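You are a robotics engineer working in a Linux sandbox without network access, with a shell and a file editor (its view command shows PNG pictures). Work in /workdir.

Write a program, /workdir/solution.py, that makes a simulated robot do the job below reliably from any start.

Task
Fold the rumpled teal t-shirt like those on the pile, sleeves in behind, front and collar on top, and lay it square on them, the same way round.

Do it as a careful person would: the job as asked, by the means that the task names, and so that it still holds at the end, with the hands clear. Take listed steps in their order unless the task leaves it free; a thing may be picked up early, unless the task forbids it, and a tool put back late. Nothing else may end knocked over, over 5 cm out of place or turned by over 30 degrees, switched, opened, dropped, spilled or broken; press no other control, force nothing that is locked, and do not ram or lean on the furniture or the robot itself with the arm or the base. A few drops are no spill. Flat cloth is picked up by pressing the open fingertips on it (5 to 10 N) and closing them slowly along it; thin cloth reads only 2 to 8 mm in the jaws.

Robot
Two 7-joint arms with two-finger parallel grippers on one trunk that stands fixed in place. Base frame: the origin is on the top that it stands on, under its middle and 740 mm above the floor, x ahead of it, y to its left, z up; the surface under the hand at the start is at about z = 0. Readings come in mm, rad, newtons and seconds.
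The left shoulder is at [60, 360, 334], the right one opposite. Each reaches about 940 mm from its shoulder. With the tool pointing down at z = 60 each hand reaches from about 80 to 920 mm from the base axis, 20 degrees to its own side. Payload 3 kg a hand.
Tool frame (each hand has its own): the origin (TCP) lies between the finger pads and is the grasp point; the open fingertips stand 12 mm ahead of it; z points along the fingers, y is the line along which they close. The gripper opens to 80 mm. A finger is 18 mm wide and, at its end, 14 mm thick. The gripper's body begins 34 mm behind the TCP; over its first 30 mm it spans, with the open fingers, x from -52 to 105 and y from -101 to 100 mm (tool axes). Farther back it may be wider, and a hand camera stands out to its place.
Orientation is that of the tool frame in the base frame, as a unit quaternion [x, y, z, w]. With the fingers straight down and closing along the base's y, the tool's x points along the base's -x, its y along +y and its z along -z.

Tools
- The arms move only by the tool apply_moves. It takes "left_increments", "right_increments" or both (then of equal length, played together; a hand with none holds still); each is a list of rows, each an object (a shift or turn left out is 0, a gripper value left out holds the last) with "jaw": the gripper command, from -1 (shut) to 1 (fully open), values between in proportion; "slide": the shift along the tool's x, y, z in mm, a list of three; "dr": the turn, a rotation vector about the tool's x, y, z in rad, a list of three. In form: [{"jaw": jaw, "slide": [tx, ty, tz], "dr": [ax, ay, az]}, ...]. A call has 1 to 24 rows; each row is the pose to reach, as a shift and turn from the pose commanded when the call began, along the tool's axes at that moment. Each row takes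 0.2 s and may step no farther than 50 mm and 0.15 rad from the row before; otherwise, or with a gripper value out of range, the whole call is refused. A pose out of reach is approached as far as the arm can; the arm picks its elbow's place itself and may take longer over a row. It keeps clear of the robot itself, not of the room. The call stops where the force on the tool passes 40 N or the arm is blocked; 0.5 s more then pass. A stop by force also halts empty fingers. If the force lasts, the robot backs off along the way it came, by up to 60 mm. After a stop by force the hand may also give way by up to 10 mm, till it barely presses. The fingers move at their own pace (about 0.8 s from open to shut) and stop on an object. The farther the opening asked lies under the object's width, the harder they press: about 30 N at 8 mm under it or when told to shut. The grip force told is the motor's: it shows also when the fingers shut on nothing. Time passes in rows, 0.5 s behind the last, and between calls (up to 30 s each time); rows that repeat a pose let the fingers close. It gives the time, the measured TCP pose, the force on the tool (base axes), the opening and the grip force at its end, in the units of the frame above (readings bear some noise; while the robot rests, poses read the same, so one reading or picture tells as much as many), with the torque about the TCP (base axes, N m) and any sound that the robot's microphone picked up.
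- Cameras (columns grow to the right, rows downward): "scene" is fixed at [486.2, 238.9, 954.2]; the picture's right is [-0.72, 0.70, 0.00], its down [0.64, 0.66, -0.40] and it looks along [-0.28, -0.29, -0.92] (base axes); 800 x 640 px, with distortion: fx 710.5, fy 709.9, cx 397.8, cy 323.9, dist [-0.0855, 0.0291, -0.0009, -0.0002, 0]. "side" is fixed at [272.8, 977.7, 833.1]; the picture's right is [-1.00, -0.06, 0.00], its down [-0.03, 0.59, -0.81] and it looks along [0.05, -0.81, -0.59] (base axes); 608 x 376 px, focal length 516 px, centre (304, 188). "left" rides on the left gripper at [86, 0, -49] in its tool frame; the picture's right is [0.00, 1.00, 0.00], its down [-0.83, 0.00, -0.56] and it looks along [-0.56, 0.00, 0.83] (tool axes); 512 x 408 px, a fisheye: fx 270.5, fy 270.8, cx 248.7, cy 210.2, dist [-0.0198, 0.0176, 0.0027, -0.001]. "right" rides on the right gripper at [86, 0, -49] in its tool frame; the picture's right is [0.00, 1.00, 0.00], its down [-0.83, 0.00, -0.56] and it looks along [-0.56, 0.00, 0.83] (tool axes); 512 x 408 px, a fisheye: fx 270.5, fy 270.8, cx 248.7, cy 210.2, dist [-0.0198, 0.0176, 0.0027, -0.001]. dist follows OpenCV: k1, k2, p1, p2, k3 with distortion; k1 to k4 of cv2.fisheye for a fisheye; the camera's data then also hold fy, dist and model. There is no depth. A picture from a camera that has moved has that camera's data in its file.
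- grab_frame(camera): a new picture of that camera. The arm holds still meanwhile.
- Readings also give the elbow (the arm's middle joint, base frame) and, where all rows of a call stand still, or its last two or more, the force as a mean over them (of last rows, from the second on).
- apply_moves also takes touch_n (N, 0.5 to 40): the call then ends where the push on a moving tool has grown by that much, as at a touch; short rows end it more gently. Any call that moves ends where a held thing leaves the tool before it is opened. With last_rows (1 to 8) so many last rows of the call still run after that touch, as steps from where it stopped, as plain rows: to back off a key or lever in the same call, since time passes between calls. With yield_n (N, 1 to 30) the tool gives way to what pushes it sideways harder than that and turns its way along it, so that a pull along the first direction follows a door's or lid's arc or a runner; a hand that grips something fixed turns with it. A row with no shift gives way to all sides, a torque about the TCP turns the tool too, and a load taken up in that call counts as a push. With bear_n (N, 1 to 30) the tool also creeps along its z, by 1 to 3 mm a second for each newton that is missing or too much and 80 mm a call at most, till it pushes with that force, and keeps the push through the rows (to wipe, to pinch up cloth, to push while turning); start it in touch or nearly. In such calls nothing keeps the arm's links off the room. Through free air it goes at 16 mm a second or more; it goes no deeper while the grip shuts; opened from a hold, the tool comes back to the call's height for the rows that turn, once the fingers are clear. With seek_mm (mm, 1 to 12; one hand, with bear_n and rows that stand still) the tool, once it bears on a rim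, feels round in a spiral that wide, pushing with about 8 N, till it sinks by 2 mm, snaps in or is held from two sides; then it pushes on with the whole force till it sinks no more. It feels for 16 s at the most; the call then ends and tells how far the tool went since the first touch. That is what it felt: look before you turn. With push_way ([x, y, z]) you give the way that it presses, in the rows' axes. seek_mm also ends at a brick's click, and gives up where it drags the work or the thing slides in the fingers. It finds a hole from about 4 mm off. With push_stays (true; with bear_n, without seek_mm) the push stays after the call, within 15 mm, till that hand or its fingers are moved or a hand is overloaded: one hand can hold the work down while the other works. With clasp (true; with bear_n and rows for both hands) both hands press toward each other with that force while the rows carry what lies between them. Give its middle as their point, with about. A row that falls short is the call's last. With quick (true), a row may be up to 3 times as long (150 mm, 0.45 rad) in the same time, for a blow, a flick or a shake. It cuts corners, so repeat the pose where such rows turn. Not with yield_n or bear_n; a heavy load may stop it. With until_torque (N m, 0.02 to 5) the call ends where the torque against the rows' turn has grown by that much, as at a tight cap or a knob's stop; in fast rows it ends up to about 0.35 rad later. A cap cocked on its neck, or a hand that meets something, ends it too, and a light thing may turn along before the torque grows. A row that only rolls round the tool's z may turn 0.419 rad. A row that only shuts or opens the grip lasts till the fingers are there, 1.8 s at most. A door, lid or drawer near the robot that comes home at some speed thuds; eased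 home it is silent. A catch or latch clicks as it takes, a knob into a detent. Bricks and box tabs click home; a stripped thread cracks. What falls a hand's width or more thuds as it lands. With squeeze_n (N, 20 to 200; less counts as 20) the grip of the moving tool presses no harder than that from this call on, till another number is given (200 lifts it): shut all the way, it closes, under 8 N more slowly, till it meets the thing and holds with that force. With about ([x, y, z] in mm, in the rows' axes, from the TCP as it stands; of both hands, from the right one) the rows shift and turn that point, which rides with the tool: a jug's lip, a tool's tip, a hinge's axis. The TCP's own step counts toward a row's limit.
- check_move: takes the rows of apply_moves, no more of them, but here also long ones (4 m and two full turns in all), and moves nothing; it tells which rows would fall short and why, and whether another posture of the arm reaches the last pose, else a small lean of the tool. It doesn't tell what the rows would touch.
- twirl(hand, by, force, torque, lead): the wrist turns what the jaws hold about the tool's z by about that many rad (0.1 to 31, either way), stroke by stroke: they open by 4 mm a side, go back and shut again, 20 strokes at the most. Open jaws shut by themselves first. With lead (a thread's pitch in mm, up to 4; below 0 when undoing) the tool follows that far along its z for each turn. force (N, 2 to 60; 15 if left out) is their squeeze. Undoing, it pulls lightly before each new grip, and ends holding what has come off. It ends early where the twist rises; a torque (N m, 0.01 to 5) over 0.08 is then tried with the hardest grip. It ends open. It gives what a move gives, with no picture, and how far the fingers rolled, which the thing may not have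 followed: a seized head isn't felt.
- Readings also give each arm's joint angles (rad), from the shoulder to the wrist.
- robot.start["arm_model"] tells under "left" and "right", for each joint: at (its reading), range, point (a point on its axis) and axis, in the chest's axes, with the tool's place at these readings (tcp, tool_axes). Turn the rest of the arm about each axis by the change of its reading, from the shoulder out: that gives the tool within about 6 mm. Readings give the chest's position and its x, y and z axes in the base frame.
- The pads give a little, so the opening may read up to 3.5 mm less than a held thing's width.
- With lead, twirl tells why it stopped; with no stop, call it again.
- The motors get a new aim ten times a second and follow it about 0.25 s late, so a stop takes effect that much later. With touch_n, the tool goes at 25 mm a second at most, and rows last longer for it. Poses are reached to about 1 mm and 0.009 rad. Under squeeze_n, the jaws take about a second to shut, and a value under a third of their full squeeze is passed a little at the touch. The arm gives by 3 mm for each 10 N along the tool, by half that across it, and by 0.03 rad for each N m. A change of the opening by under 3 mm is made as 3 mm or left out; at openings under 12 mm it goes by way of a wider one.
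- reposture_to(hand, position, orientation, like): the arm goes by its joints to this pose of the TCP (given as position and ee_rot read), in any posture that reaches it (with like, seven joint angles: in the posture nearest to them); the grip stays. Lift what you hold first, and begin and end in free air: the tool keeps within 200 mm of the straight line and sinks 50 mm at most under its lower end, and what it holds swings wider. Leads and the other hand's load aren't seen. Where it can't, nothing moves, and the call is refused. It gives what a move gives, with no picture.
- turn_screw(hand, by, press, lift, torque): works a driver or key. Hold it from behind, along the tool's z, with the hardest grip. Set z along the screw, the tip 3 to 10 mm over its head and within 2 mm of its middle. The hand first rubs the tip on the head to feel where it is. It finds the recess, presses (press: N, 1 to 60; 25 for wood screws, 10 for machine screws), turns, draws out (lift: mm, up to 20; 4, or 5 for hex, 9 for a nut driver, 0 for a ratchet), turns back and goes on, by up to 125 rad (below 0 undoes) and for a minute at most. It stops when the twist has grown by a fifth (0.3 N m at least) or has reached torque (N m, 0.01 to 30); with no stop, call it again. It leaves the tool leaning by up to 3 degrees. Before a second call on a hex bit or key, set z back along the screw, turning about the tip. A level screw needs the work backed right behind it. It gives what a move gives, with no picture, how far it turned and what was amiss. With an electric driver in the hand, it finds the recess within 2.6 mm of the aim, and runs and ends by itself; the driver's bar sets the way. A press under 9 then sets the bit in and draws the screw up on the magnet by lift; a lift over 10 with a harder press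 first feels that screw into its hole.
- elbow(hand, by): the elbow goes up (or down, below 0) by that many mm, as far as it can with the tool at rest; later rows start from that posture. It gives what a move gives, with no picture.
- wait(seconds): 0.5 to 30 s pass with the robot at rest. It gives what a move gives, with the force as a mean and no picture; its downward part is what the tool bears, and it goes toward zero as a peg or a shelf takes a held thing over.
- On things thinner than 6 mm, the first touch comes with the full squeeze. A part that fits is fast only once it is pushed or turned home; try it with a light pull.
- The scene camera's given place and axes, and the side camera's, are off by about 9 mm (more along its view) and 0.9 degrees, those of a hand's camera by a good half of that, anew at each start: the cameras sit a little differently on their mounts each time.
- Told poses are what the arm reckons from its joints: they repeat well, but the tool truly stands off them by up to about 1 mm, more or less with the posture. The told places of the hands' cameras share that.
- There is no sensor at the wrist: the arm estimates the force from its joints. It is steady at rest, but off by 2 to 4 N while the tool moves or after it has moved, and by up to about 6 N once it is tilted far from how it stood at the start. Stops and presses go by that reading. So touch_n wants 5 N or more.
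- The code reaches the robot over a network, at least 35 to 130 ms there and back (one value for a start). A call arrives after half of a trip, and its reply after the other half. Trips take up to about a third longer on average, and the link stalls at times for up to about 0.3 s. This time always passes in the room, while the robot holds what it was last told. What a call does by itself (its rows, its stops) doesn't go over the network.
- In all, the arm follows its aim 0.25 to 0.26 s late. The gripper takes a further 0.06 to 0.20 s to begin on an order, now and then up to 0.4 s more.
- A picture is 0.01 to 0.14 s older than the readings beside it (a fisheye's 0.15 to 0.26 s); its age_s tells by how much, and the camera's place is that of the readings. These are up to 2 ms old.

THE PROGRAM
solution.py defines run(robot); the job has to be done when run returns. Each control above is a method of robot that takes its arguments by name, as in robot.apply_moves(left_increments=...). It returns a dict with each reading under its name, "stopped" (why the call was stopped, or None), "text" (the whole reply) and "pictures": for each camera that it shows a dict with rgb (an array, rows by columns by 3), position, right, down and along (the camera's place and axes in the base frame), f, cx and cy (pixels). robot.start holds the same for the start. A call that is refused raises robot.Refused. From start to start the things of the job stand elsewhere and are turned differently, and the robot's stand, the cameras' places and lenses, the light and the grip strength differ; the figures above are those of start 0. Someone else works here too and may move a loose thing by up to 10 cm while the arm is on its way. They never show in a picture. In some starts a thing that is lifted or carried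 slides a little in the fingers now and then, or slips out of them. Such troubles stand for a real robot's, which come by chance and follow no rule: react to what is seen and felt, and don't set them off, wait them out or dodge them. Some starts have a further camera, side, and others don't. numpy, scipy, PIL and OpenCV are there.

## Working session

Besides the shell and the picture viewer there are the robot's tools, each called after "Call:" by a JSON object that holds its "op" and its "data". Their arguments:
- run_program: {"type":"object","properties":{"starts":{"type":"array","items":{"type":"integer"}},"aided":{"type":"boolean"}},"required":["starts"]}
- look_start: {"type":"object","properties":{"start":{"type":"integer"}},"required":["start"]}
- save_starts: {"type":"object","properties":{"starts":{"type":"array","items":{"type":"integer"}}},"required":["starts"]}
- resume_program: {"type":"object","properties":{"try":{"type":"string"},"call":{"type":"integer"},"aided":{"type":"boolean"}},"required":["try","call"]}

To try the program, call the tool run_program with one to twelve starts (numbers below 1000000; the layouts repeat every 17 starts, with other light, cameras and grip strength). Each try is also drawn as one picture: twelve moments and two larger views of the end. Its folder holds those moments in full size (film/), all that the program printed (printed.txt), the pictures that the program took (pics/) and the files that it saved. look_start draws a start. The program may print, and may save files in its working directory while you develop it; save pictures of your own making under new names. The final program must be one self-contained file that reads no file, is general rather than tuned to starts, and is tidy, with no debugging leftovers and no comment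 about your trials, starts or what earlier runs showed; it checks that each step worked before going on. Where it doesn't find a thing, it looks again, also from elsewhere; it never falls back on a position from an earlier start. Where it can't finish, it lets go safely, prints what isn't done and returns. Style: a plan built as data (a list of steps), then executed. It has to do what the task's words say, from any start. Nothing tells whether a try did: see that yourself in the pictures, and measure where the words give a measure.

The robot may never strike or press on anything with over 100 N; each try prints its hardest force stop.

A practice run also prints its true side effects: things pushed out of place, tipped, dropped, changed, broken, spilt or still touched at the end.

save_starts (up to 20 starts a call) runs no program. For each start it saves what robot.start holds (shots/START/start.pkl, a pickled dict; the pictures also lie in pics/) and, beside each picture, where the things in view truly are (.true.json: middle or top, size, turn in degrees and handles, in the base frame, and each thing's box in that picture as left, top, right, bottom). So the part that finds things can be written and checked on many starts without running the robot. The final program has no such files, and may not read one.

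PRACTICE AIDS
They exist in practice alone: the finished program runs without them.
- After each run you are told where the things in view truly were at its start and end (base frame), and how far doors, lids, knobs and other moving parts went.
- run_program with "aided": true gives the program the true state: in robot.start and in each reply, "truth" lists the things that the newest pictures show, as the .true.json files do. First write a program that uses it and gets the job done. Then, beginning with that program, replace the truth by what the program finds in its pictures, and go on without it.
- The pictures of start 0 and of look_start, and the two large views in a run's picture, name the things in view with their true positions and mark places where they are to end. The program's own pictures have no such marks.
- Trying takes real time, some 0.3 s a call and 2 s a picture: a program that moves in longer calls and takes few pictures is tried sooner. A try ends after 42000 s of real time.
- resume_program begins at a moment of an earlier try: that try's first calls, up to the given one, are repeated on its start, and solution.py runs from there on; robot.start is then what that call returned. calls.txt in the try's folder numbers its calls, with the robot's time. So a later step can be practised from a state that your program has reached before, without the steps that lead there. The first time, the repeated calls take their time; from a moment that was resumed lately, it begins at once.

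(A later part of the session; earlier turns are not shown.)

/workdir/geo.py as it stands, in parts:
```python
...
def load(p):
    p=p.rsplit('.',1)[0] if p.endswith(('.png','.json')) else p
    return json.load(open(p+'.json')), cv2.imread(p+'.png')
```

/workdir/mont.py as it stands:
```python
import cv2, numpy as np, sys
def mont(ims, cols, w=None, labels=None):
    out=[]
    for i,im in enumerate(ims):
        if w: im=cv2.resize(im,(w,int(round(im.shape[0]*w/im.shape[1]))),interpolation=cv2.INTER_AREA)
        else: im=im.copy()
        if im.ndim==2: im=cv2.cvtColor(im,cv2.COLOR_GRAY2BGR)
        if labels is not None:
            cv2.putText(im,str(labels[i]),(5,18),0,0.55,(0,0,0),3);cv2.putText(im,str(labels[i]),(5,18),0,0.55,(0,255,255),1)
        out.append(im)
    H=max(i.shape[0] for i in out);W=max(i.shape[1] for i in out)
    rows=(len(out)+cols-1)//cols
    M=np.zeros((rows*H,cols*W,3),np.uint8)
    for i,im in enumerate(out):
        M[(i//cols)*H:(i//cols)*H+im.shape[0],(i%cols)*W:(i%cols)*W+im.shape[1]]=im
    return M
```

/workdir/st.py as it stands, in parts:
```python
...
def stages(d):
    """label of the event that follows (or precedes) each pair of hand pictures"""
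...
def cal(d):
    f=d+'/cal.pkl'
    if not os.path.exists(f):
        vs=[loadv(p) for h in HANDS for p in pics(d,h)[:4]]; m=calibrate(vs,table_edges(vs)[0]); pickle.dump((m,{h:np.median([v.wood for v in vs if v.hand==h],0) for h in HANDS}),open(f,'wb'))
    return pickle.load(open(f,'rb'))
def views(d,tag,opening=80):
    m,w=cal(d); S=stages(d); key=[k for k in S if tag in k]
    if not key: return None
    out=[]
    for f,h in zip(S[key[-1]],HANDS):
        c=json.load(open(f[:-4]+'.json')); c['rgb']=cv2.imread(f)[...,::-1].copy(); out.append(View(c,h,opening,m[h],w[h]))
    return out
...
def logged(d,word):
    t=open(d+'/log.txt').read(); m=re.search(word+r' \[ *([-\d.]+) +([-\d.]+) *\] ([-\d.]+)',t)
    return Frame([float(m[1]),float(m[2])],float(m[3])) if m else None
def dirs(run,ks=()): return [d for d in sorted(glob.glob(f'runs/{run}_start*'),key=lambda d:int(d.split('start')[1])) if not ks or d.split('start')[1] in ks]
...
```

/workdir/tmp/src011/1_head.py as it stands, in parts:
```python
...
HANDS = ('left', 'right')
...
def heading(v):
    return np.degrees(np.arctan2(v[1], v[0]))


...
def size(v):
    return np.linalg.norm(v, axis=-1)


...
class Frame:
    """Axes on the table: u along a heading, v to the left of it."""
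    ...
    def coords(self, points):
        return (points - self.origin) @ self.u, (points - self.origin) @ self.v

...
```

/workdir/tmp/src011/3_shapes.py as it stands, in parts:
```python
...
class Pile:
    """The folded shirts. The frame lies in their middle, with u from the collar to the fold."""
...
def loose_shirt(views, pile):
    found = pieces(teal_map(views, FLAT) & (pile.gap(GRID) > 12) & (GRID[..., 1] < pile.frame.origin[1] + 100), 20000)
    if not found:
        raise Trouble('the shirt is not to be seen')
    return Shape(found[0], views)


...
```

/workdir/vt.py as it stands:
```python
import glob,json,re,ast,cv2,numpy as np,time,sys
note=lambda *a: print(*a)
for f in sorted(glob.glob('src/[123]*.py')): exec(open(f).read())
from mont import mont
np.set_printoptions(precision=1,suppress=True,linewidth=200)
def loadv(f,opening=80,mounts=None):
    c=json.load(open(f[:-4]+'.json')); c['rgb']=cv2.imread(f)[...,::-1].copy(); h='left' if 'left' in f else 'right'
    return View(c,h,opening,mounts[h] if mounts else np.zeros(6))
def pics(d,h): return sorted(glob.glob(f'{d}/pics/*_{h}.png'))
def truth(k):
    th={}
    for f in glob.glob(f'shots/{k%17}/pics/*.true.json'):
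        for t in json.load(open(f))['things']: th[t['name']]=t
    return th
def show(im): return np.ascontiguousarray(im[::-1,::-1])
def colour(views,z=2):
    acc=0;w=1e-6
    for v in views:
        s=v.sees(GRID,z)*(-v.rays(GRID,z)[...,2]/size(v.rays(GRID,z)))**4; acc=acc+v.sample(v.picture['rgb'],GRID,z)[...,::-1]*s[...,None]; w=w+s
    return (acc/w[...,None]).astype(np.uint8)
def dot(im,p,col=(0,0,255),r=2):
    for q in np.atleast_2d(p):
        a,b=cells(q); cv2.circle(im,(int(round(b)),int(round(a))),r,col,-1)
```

View /workdir/tmp/a.png

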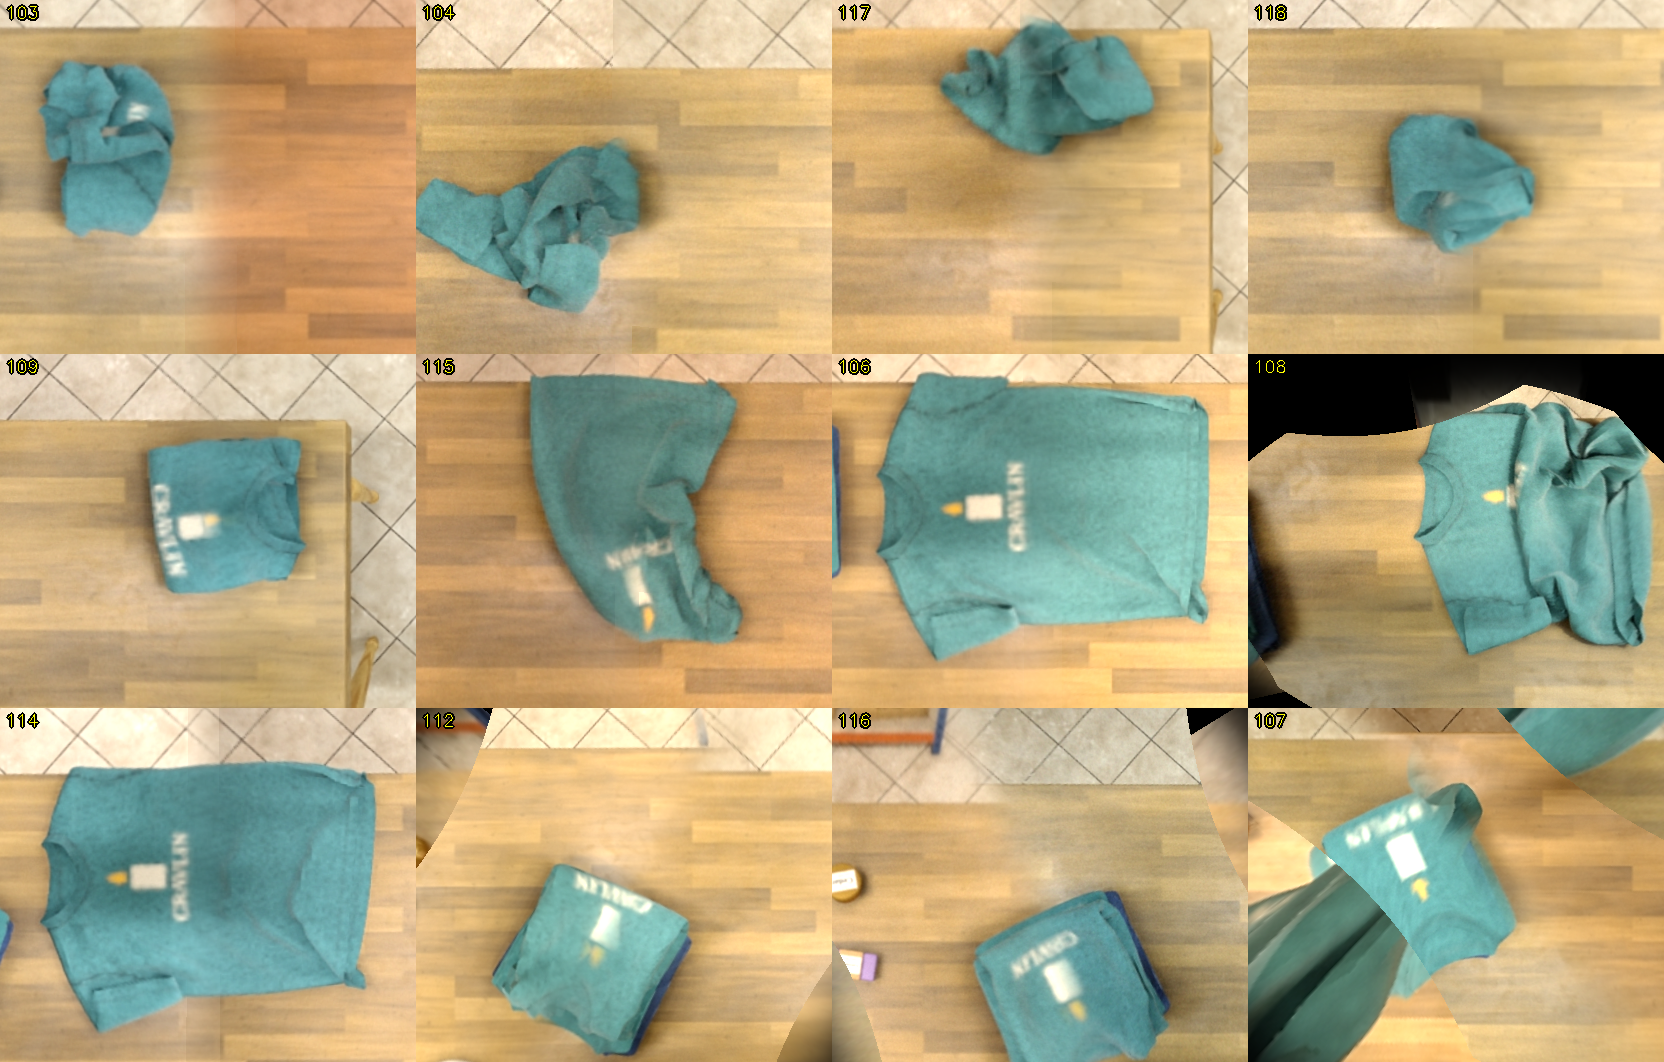

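```bash
cd /workdir && for d in runs/010_*; do echo ${d:14} $(grep -h "^layout" $d/log.txt | cut -c1-100); grep -h "VERDICT" $d/log.txt | cut -c1-150;  grep -h "^packet" $d/log.txt | cut -c1-70; done; python - <<'E'
import glob,cv2,numpy as np
from mont import mont
ims=[];lab=[]
for n in ('017_start116','017_start112'):
    d=glob.glob(f'runs/{n}*')[0]
    for f in sorted(glob.glob(d+f'/pics/*.png'))[-7:]:
        im=cv2.imread(f)
        if 'left' in f or 'right' in f: im=im[20:320,60:440]
        ims.append(np.clip(cv2.resize(im,(480,380),interpolation=cv2.INTER_CUBIC)*1.2,0,255).astype(np.uint8)); lab.append(n[-3:]+f[-14:])
cv2.imwrite('tmp/a.png',mont(ims[:7],4,None,lab))
E
```

```text
70 layout 2 {'TURN_OPENING': 50, 'CLOSING': 4, 'TURN_SWEEP': 2, 'SHOULDER_GRIP': (46, 12), 'SHOULDER_LE
VERDICT centre [16, -8] turn -2.6 box [192. 187.] top 82.0 neck [-81, -11] 58.0 own [[-95, -45], [-92, 20], [13, -63], [34, 8]] open 0.27
packet [ 413.5 -128.9] 93.026 length 208.627 width 186.285 print 3744.
71 layout 3 {'TURN_OPENING': 62, 'CLOSING': 4, 'TURN_SWEEP': 2, 'SHOULDER_GRIP': (54, 16), 'SHOULDER_LE
VERDICT centre [25, -4] turn -0.7 box [188. 185.] top 85.0 neck [-81, -18] 45.0 own [[-68, -30], [-63, 30], [29, -46], [29, -22]] open 0.27
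packet [ 440.1 -114.6] 92.2 length 199.356 width 181.264 print 3892.0 
72 layout 4 {'TURN_OPENING': 50, 'CLOSING': 4, 'TURN_SWEEP': 12, 'SHOULDER_GRIP': (40, 16), 'SHOULDER_L
VERDICT centre [17, -4] turn 4.3 box [187. 189.] top 78.0 neck [-84, 3] 59.0 own [[-80, -47], [-83, 23], [4, -62], [5, 5]] open 0.26
packet [ 444.8 -120.1] 91.052 length 209.182 width 184.775 print 4508.
73 layout 5 {'TURN_OPENING': 62, 'CLOSING': 4, 'TURN_SWEEP': 12, 'SHOULDER_GRIP': (46, 12), 'SHOULDER_L
VERDICT centre [12, 3] turn 7.2 box [185. 186.] top 90.0 neck [-86, 6] 52.0 own [[-88, -40], [-103, 29], [1, -49], [22, 9]] open 0.26
packet [ 457.8 -111.2] 90.245 length 215.235 width 183.161 print 4332.
74 layout 6 {'TURN_OPENING': 50, 'CLOSING': 4, 'TURN_SWEEP': 2, 'SHOULDER_GRIP': (54, 16), 'SHOULDER_LE
VERDICT centre [16, -5] turn 0.7 box [191. 192.] top 80.0 neck [-87, -13] 50.0 own [[-87, -55], [-84, 31], [4, -52], [24, -30]] open 0.27
packet [ 426.2 -123.3] 88.409 length 206.639 width 191.335 print 3872.
75 layout 7 {'TURN_OPENING': 62, 'CLOSING': 4, 'TURN_SWEEP': 2, 'SHOULDER_GRIP': (40, 16), 'SHOULDER_LE
VERDICT centre [10, -6] turn 1.5 box [193. 182.] top 81.0 neck [-86, 14] 60.0 own [[-94, -56], [-93, 21], [-24, -46], [17, 6]] open 0.27
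packet [ 429.4 -136.1] 94.123 length 210.499 width 190.9 print 4592.0 
77 layout 9 {'TURN_OPENING': 50, 'CLOSING': 7, 'TURN_SWEEP': 12, 'SHOULDER_GRIP': (46, 12), 'SHOULDER_L
VERDICT centre [22, 5] turn 2.2 box [175. 198.] top 78.0 neck [-84, -28] 50.0 own [[-74, -34], [-82, 40], [15, -44], [35, 6]] open 0.27
packet [ 437.4 -149.9] 86.346 length 201.966 width 191.612 print 4888.
78 layout 10 {'TURN_OPENING': 62, 'CLOSING': 7, 'TURN_SWEEP': 12, 'SHOULDER_GRIP': (54, 16), 'SHOULDER_
VERDICT centre [13, -4] turn -1.1 box [187. 191.] top 80.0 neck [-92, -11] 49.0 own [[-79, -31], [-85, 26], [-4, -60], [0, 4]] open 0.27
packet [ 433.9 -117.7] 93.99 length 204.737 width 188.955 print 4768.0
80 layout 12 {'TURN_OPENING': 50, 'CLOSING': 7, 'TURN_SWEEP': 2, 'SHOULDER_GRIP': (40, 16), 'SHOULDER_L
VERDICT centre [21, -1] turn 16.5 box [185. 161.] top 81.0 neck [-73, -36] 46.0 own [[-62, -71], [-76, 41], [11, -52], [27, -3]] open 0.26
packet [ 425.7 -171.9] 86.126 length 200.133 width 189.588 print 4644.
81 layout 13 {'TURN_OPENING': 62, 'CLOSING': 7, 'TURN_SWEEP': 2, 'SHOULDER_GRIP': (46, 12), 'SHOULDER_L
VERDICT centre [16, 12] turn 7.3 box [184. 190.] top 85.0 neck [-83, -3] 53.0 own [[-88, -48], [-101, 33], [12, -36], [35, 12]] open 0.27
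packet [ 444.5 -116.9] 92.462 length 208.515 width 186.316 print 4136.
82 layout 14 {'TURN_OPENING': 50, 'CLOSING': 7, 'TURN_SWEEP': 12, 'SHOULDER_GRIP': (54, 16), 'SHOULDER_
VERDICT centre [15, -1] turn 1.8 box [187. 193.] top 77.0 neck [-81, -9] 59.0 own [[-82, -36], [-90, 45], [1, -38], [10, -14]] open 0.27
packet [ 432.7 -114.1] 91.664 length 206.195 width 184.245 print 3120.
83 layout 15 {'TURN_OPENING': 62, 'CLOSING': 7, 'TURN_SWEEP': 12, 'SHOULDER_GRIP': (40, 16), 'SHOULDER_
VERDICT centre [12, -3] turn 5.2 box [179. 175.] top 85.0 neck [-80, -11] 58.0 own [[-90, -39], [-100, 25], [8, -54], [-11, 7]] open 0.26
packet [ 434.7 -120.9] 91.793 length 213.652 width 192.866 print 4144.
```

View /workdir/tmp/a.png

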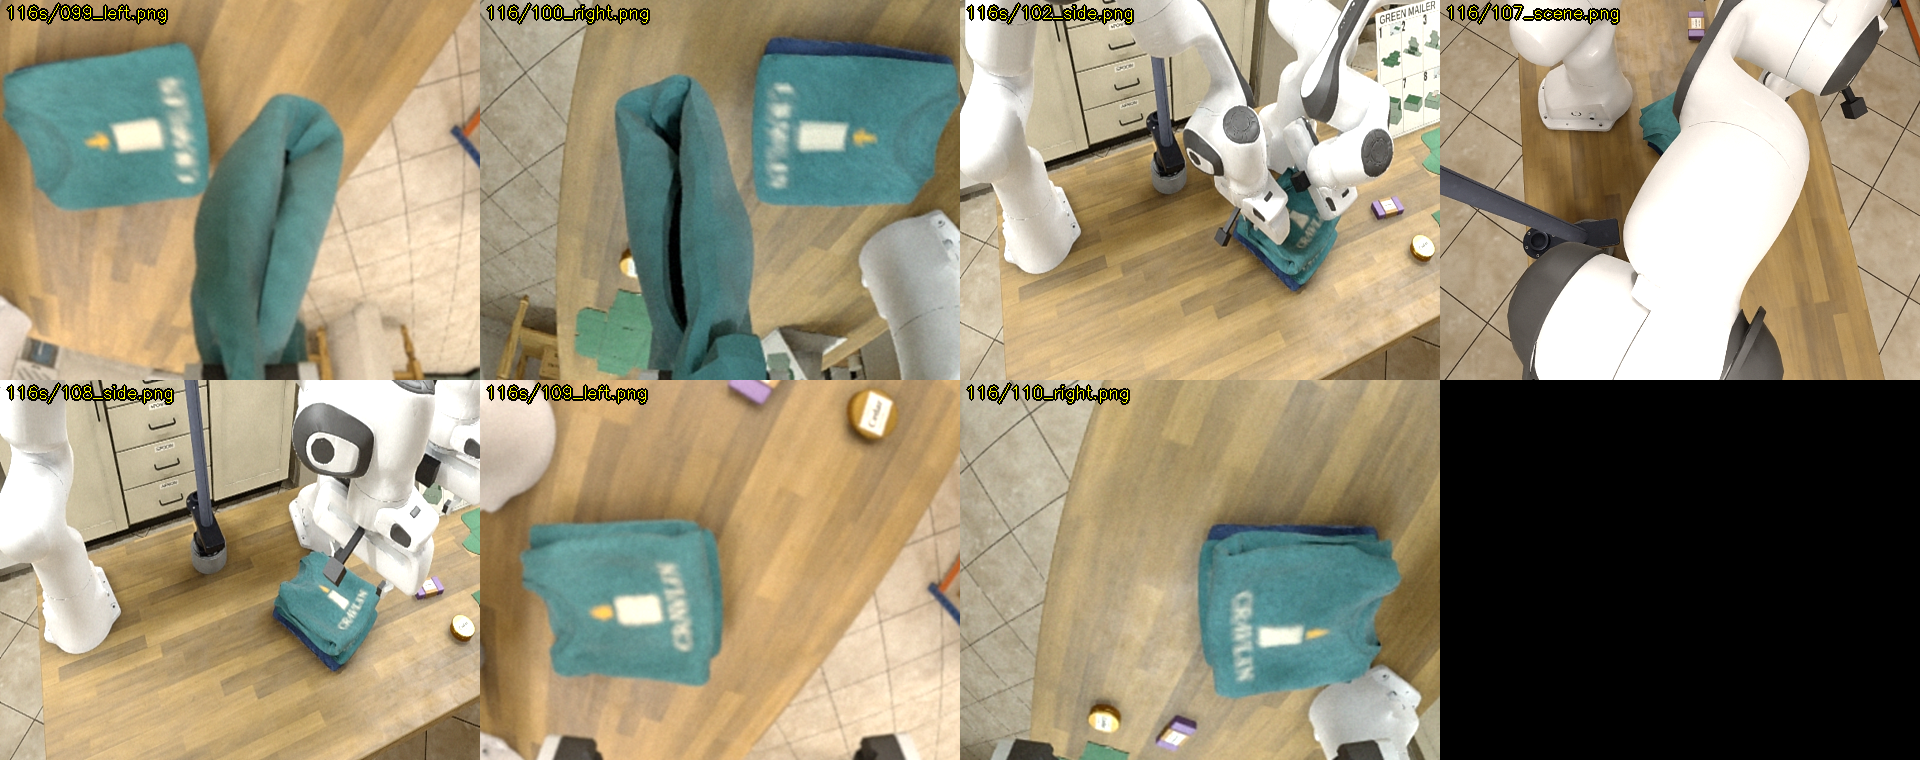

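```bash
cd /workdir && python - <<'E'
import json,glob,pickle
for f in glob.glob('shots/0/pics/*scene.true.json'):
    for t in json.load(open(f))['things']:
        if 't-shirt' in t['name']: print(t)
from st import *
for s in (116,112,107,109):
    d=f'runs/017_start{s}'; m,w=cal(d); vs=[loadv(p,80,m) for h in HANDS for p in pics(d,h)[1:4]]
    P=Pile(vs); S=loose_shirt(vs,P); print(s,cv2.minAreaRect(S.border.astype(np.float32)))
    for f in glob.glob(f'shots/{s%17}/pics/*.true.json'):
        for t in json.load(open(f))['things']:
            if t['name']=='teal t-shirt':
                k=np.array(t['corners'])[:,:2]; e=k[1]-k[0]; F=Frame(k[0],heading(e)); u,v=F.coords(S.border); print('  true box',size(e),size(k[2]-k[1]),heading(e),'outline in it',u.min(),u.max(),v.min(),v.max(), F.coords(k[2])); break
        else: continue
        break
E
```

```text
{'name': 'teal t-shirt', 'centre': [337.0, -287.0, 11.0], 'corners': [[544.0, -374.0, 11.0], [448.0, -151.0, 19.0], [198.0, -192.0, 4.0], [232.0, -422.0, 24.0]], 'top_z': 45.0, 'own_corners': [[394.0, -145.0, 2.0], [542.0, -366.0, 2.0], [263.0, -436.0, 3.0], [280.0, -98.0, 1.0]], 'lies_open': 0.55, 'neck': [219.0, -310.0, 3.0], 'box': [87, 176, 338, 383]}
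{'name': 'folded teal t-shirt', 'centre': [388.0, 212.0, 31.0], 'size': [189.0, 229.0, 21.0], 'yaw': 118.0, 'tilt': 0, 'foot_top_z': [21.0, 42.0], 'box': [360, 457, 532, 645]}
{'name': 'folded blue t-shirt', 'centre': [382.0, 207.0, 10.0], 'size': [189.0, 229.0, 21.0], 'yaw': 115.0, 'tilt': 0, 'foot_top_z': [-2.0, 22.0], 'box': [359, 456, 481, 579]}
116 ((295.96844482421875, -126.3927001953125), (315.3113098144531, 344.634521484375), 20.419034957885742)
  true box 241.2488341940744 247.34793308212625 114.22774531795417 outline in it 5.169761801153173 356.32335446352425 -5.598274265177842 309.5701070670687 (np.float64(310.78284896367626), np.float64(237.37316779708019))
112 ((324.94024658203125, -282.4721984863281), (320.75738525390625, 339.00787353515625), 14.668478012084961)
  true box 242.00206610688264 253.86019774671254 112.85662301994755 outline in it 1.9370581738700037 357.0673026986113 -7.010496859257674 310.75804744750525 (np.float64(304.4808715288253), np.float64(246.05161831015664))
107 ((357.353759765625, -256.1208801269531), (318.100341796875, 338.3209533691406), 32.72457504272461)
  true box 242.1652328473268 247.34186867572583 131.98721249581666 outline in it 0.9052667507357847 356.5299185787745 -5.633094403565468 307.8828570238918 (np.float64(311.8118943506863), np.float64(237.3338208967202))
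109 ((292.2174377441406, -78.23745727539062), (314.9761657714844, 347.2914733886719), 25.34806251525879)
  true box 242.06197553519223 246.5461417260469 118.36488084221264 outline in it 4.330698028808057 357.09357291920725 -6.151434211852399 309.443549773252 (np.float64(310.80057011706174), np.float64(236.7699423805931))
```

```bash
cd /workdir && grep -v '  pic' runs/010_start80/log.txt | cut -c1-200 | sed -n '3,42p' | sed -E 's/\| q .*//'; for d in runs/011_* runs/017_*; do echo -n "$(grep -h '^flat' $d/log.txt | head -1 | awk '{print $(NF-2)"/"$(NF-1)}') "; done
```

```text
[5.7 r44 c11] END survey | l [421, 10, 310] Fz-0 o79.9 | r [421, -371, 310] Fz-1 o79.9 
   own [[406, -16, 2], [481, -272, 2], [194, -256, 3], [311, 62, 1]] neck [189, -122, 3] top 45.0
hem run 200.0 79528.0
hem run 200.0 79528.0
moved? 0.0
[17.0 r193 c16] pinched | l [404, -25, 14] Fz7 o3.4 | r [475, -258, 16] Fz6 o4.1 
hem [array([403.2, -24.5]), array([ 474.3, -258.7])] 4.833 274 lay 401.0 83.0 -362.0
[22.2 r378 c18] hang | l [265, 82, 438] Fz-2 o2.2 | r [535, 81, 438] Fz-4 o4.0 
   own [[262, 82, 425], [542, 84, 423], [569, 66, 82], [269, 100, 93]] neck [391, 83, 23] top 440.0
[26.9 r544 c20] laid | l [293, -362, 26] Fz1 o2.0 | r [540, -361, 26] Fz-0 o4.0 
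   own [[283, -365, 15], [547, -360, 10], [585, -87, -11], [270, -37, 14]] neck [415, 23, 2] top 29.0
[32.8 r618 c27] END spread_out | l [401, 23, 310] Fz-0 o79.7 | r [401, -356, 310] Fz-1 o79.7 
   own [[279, -371, 8], [549, -369, 18], [585, -87, -11], [270, -37, 14]] neck [415, 23, 2] top 31.0
flat [411.7  34.3] -85.771 390.517 282.206 110124.0
moved? 0.0
[41.1 r812 c32] pinched | l [506, -4, 16] Fz6 o4.5 | r [514, -328, 15] Fz10 o4.3 
turn [[ 506.8   -3.8]
 [ 512.9 -327.1]] side 131.254 strip [207.  -26.9] -78.212
[45.7 r1026 c35] up | l [568, 4, 366] Fz0 o4.5 | r [636, -321, 366] Fz-4 o4.3 
   own [[606, -363, 124], [684, -359, 353], [606, -53, 247], [534, -60, 39]] neck [555, 27, 281] top 379.0
[54.5 r1273 c43] END turn_over | l [397, -17, 310] Fz-1 o79.9 | r [400, -397, 310] Fz-2 o79.9 
   own [[492, -408, 3], [345, -435, 27], [361, -109, 9], [556, -67, 5]] neck [300, -28, 2] top 35.0
turned [199.  -41.3] -75.998 length 404.482 width 237.088 out -0.063 print 0.0
moved? 0.0
[62.3 r1444 c48] pinched | l [528, -68, 16] Fz6 o2.2 | r [507, -378, 16] Fz4 o2.5 
side [106.  400.6] [312.8 216.7] [117.8  29.7] pull 52.034 aim [316.1  -2.5] -85.998
[70.9 r1738 c56] END fold_side | l [420, -22, 310] Fz-0 o79.9 | r [420, -401, 311] Fz-1 o79.9 
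   own [[483, -415, 18], [382, -415, 28], [468, -101, 8], [399, -95, 25]] neck [421, -11, 2] top 42.0
strip [ 432.2 -403.5] 92.598 length 405.297 width 188.753 190.771 print 0.0
moved? 0.0
[79.2 r1915 c61] pinched | l [337, -36, 17] Fz10 o5.2 | r [496, -27, 17] Fz7 o2.5 
across 162.753 [388.6 388.7] slide 75
[82.7 r2064 c63] rolled | l [341, -211, 79] Fz0 o5.0 | r [504, -205, 81] Fz-1 o2.5 
   own [[490, -341, 24], [376, -343, 28], [467, -191, 31], [420, -176, 5]] neck [427, -188, 76] top 92.0
hem now 40.255
[85.2 r2174 c67] folded | l [348, -330, 31] Fz1 o5.6 | r [511, -324, 30] Fz-1 o2.5 
   own [[491, -358, 2], [378, -349, 26], [473, -281, 21], [425, -245, 8]] neck [432, -315, 32] top 44.0
[92.0 r2298 c74] END fold_across | l [426, -63, 309] Fz-0 o79.7 | r [426, -444, 311] Fz-2 o79.6 
   own [[482, -366, 4], [379, -359, 10], [469, -284, 23], [424, -247, 8]] neck [439, -358, 11] top 44.0
packet [ 425.7 -171.9] 86.126 length 200.133 width 189.588 print 4644.0 area 34924.0
422.139/303.613 424.376/299.343 422.949/303.274 425.691/300.641 426.691/301.89 426.441/299.504 419.178/304.977 426.912/302.107 425.602/295.099 420.185/299.059 417.965/300.405 419.767/310.388 422.281/301.413  429.575/305.2 426.232/309.864 422.954/297.283 423.817/304.401 423.706/303.403 422.852/301.832 422.024/299.162 427.371/307.895  427.141/305.453 
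```

```bash
cd /workdir && python st.py 011 flat
```

```text
(no output)
```

View /workdir/tmp/a.png

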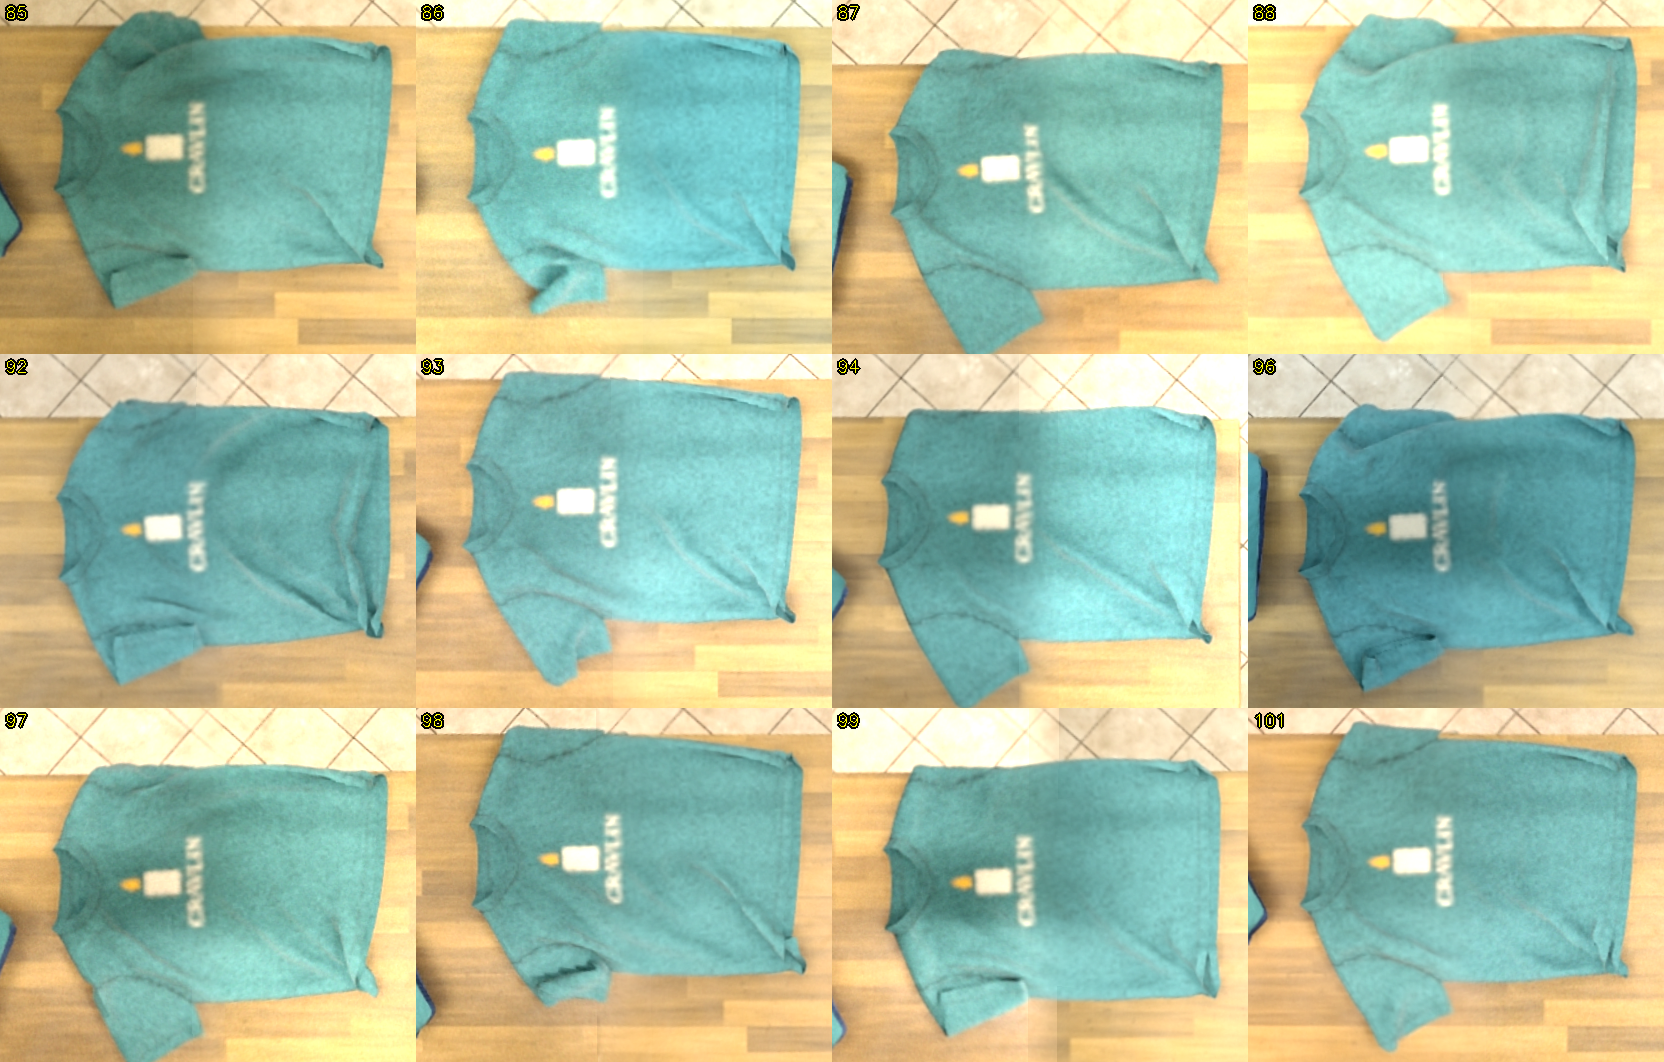

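```bash
cd /workdir && cat t_chk.py; cat > t_inhand.py <<'E'
from st import *
for d in dirs('011')+dirs('017'):
    S=stages(d); k=[q for q in S if 'carried' in q]
    if not k: continue
    vs=views(d,k[0],opening=6); F=logged(d,'pile')
    try:
        P=Pile(vs); print(d[-3:], np.round(F.coords(P.frame.origin),1), round(P.frame.degrees-F.degrees,1), round(P.length), round(P.width))
    except Trouble as e: print(d[-3:],e)
E
python t_inhand.py
```

```text
"""confusion table of the checks on recorded views: t_chk.py RUN..."""
from st import *
import st,vt
G=vars(vt); NOTES=[]
G['note']=lambda *a: NOTES.append(a); G['verdict']=lambda:None
for f in sorted(glob.glob('src/[45]*.py')): exec(open(f).read(),G)
class J: pass
for run in sys.argv[1:]:
  for d in dirs(run):
    m,w=cal(d); vs=[loadv(p,80,m) for h in HANDS for p in pics(d,h)[:4]]; j=J(); j.pile=Pile(vs); row=[]
    for tag in ['start','END spread_out','END turn_over','END fold_side','END fold_across']:
        v=vs if tag=='start' else views(d,tag)
        if not v: break
        j.shirt=loose_shirt(v,j.pile); ok=''
        for i,s in enumerate(G['PLAN'][:-1]):
            NOTES.clear()
            try: s.check(j); ok+=str(i)
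            except Trouble as t:
                if i==len(row): ok+=f'!({t} {NOTES})'
        row.append(ok)
    v=views(d,'after END stack'); out=''
    if v:
        j.take_views=lambda:v; NOTES.clear()
        try: G['check_stack'](j); out='ok'
        except Trouble as t: out=str(t)
        out+=' '+str([np.round(x,1) if not isinstance(x,str) else x for x in (NOTES[-1] if NOTES else [])])
    v=views(d,'carried',3)
    if v: NOTES.clear(); j.pile.has_moved(v); out+=' moved '+str(NOTES[-1][1])
    print(d[5:],row,out.replace('np.float64','').replace('np.int64',''))
t85 the pile is not to be seen
t86 [ 2.7 -1.1] -0.9 217 179
t87 [ 2.4 -1.3] 0.8 219 181
t88 the pile is not to be seen
t92 [ 3.4 -2.1] -0.5 218 181
t93 [4.6 1.6] 0.2 217 178
t94 [3.5 1.5] 0.5 218 181
t96 [3.7 0.4] 0.5 219 181
t97 [4.9 1.8] 1.3 217 180
t98 [ 0.2 -1.5] 0.4 219 181
t99 [2.5 0. ] 0.6 218 180
101 [3.4 0.4] 0.1 218 181
109 [ 2.5 -0.2] -0.5 219 179
112 [1.8 1.1] 0.5 218 180
116 [1.6 0.2] 0.2 218 181
```

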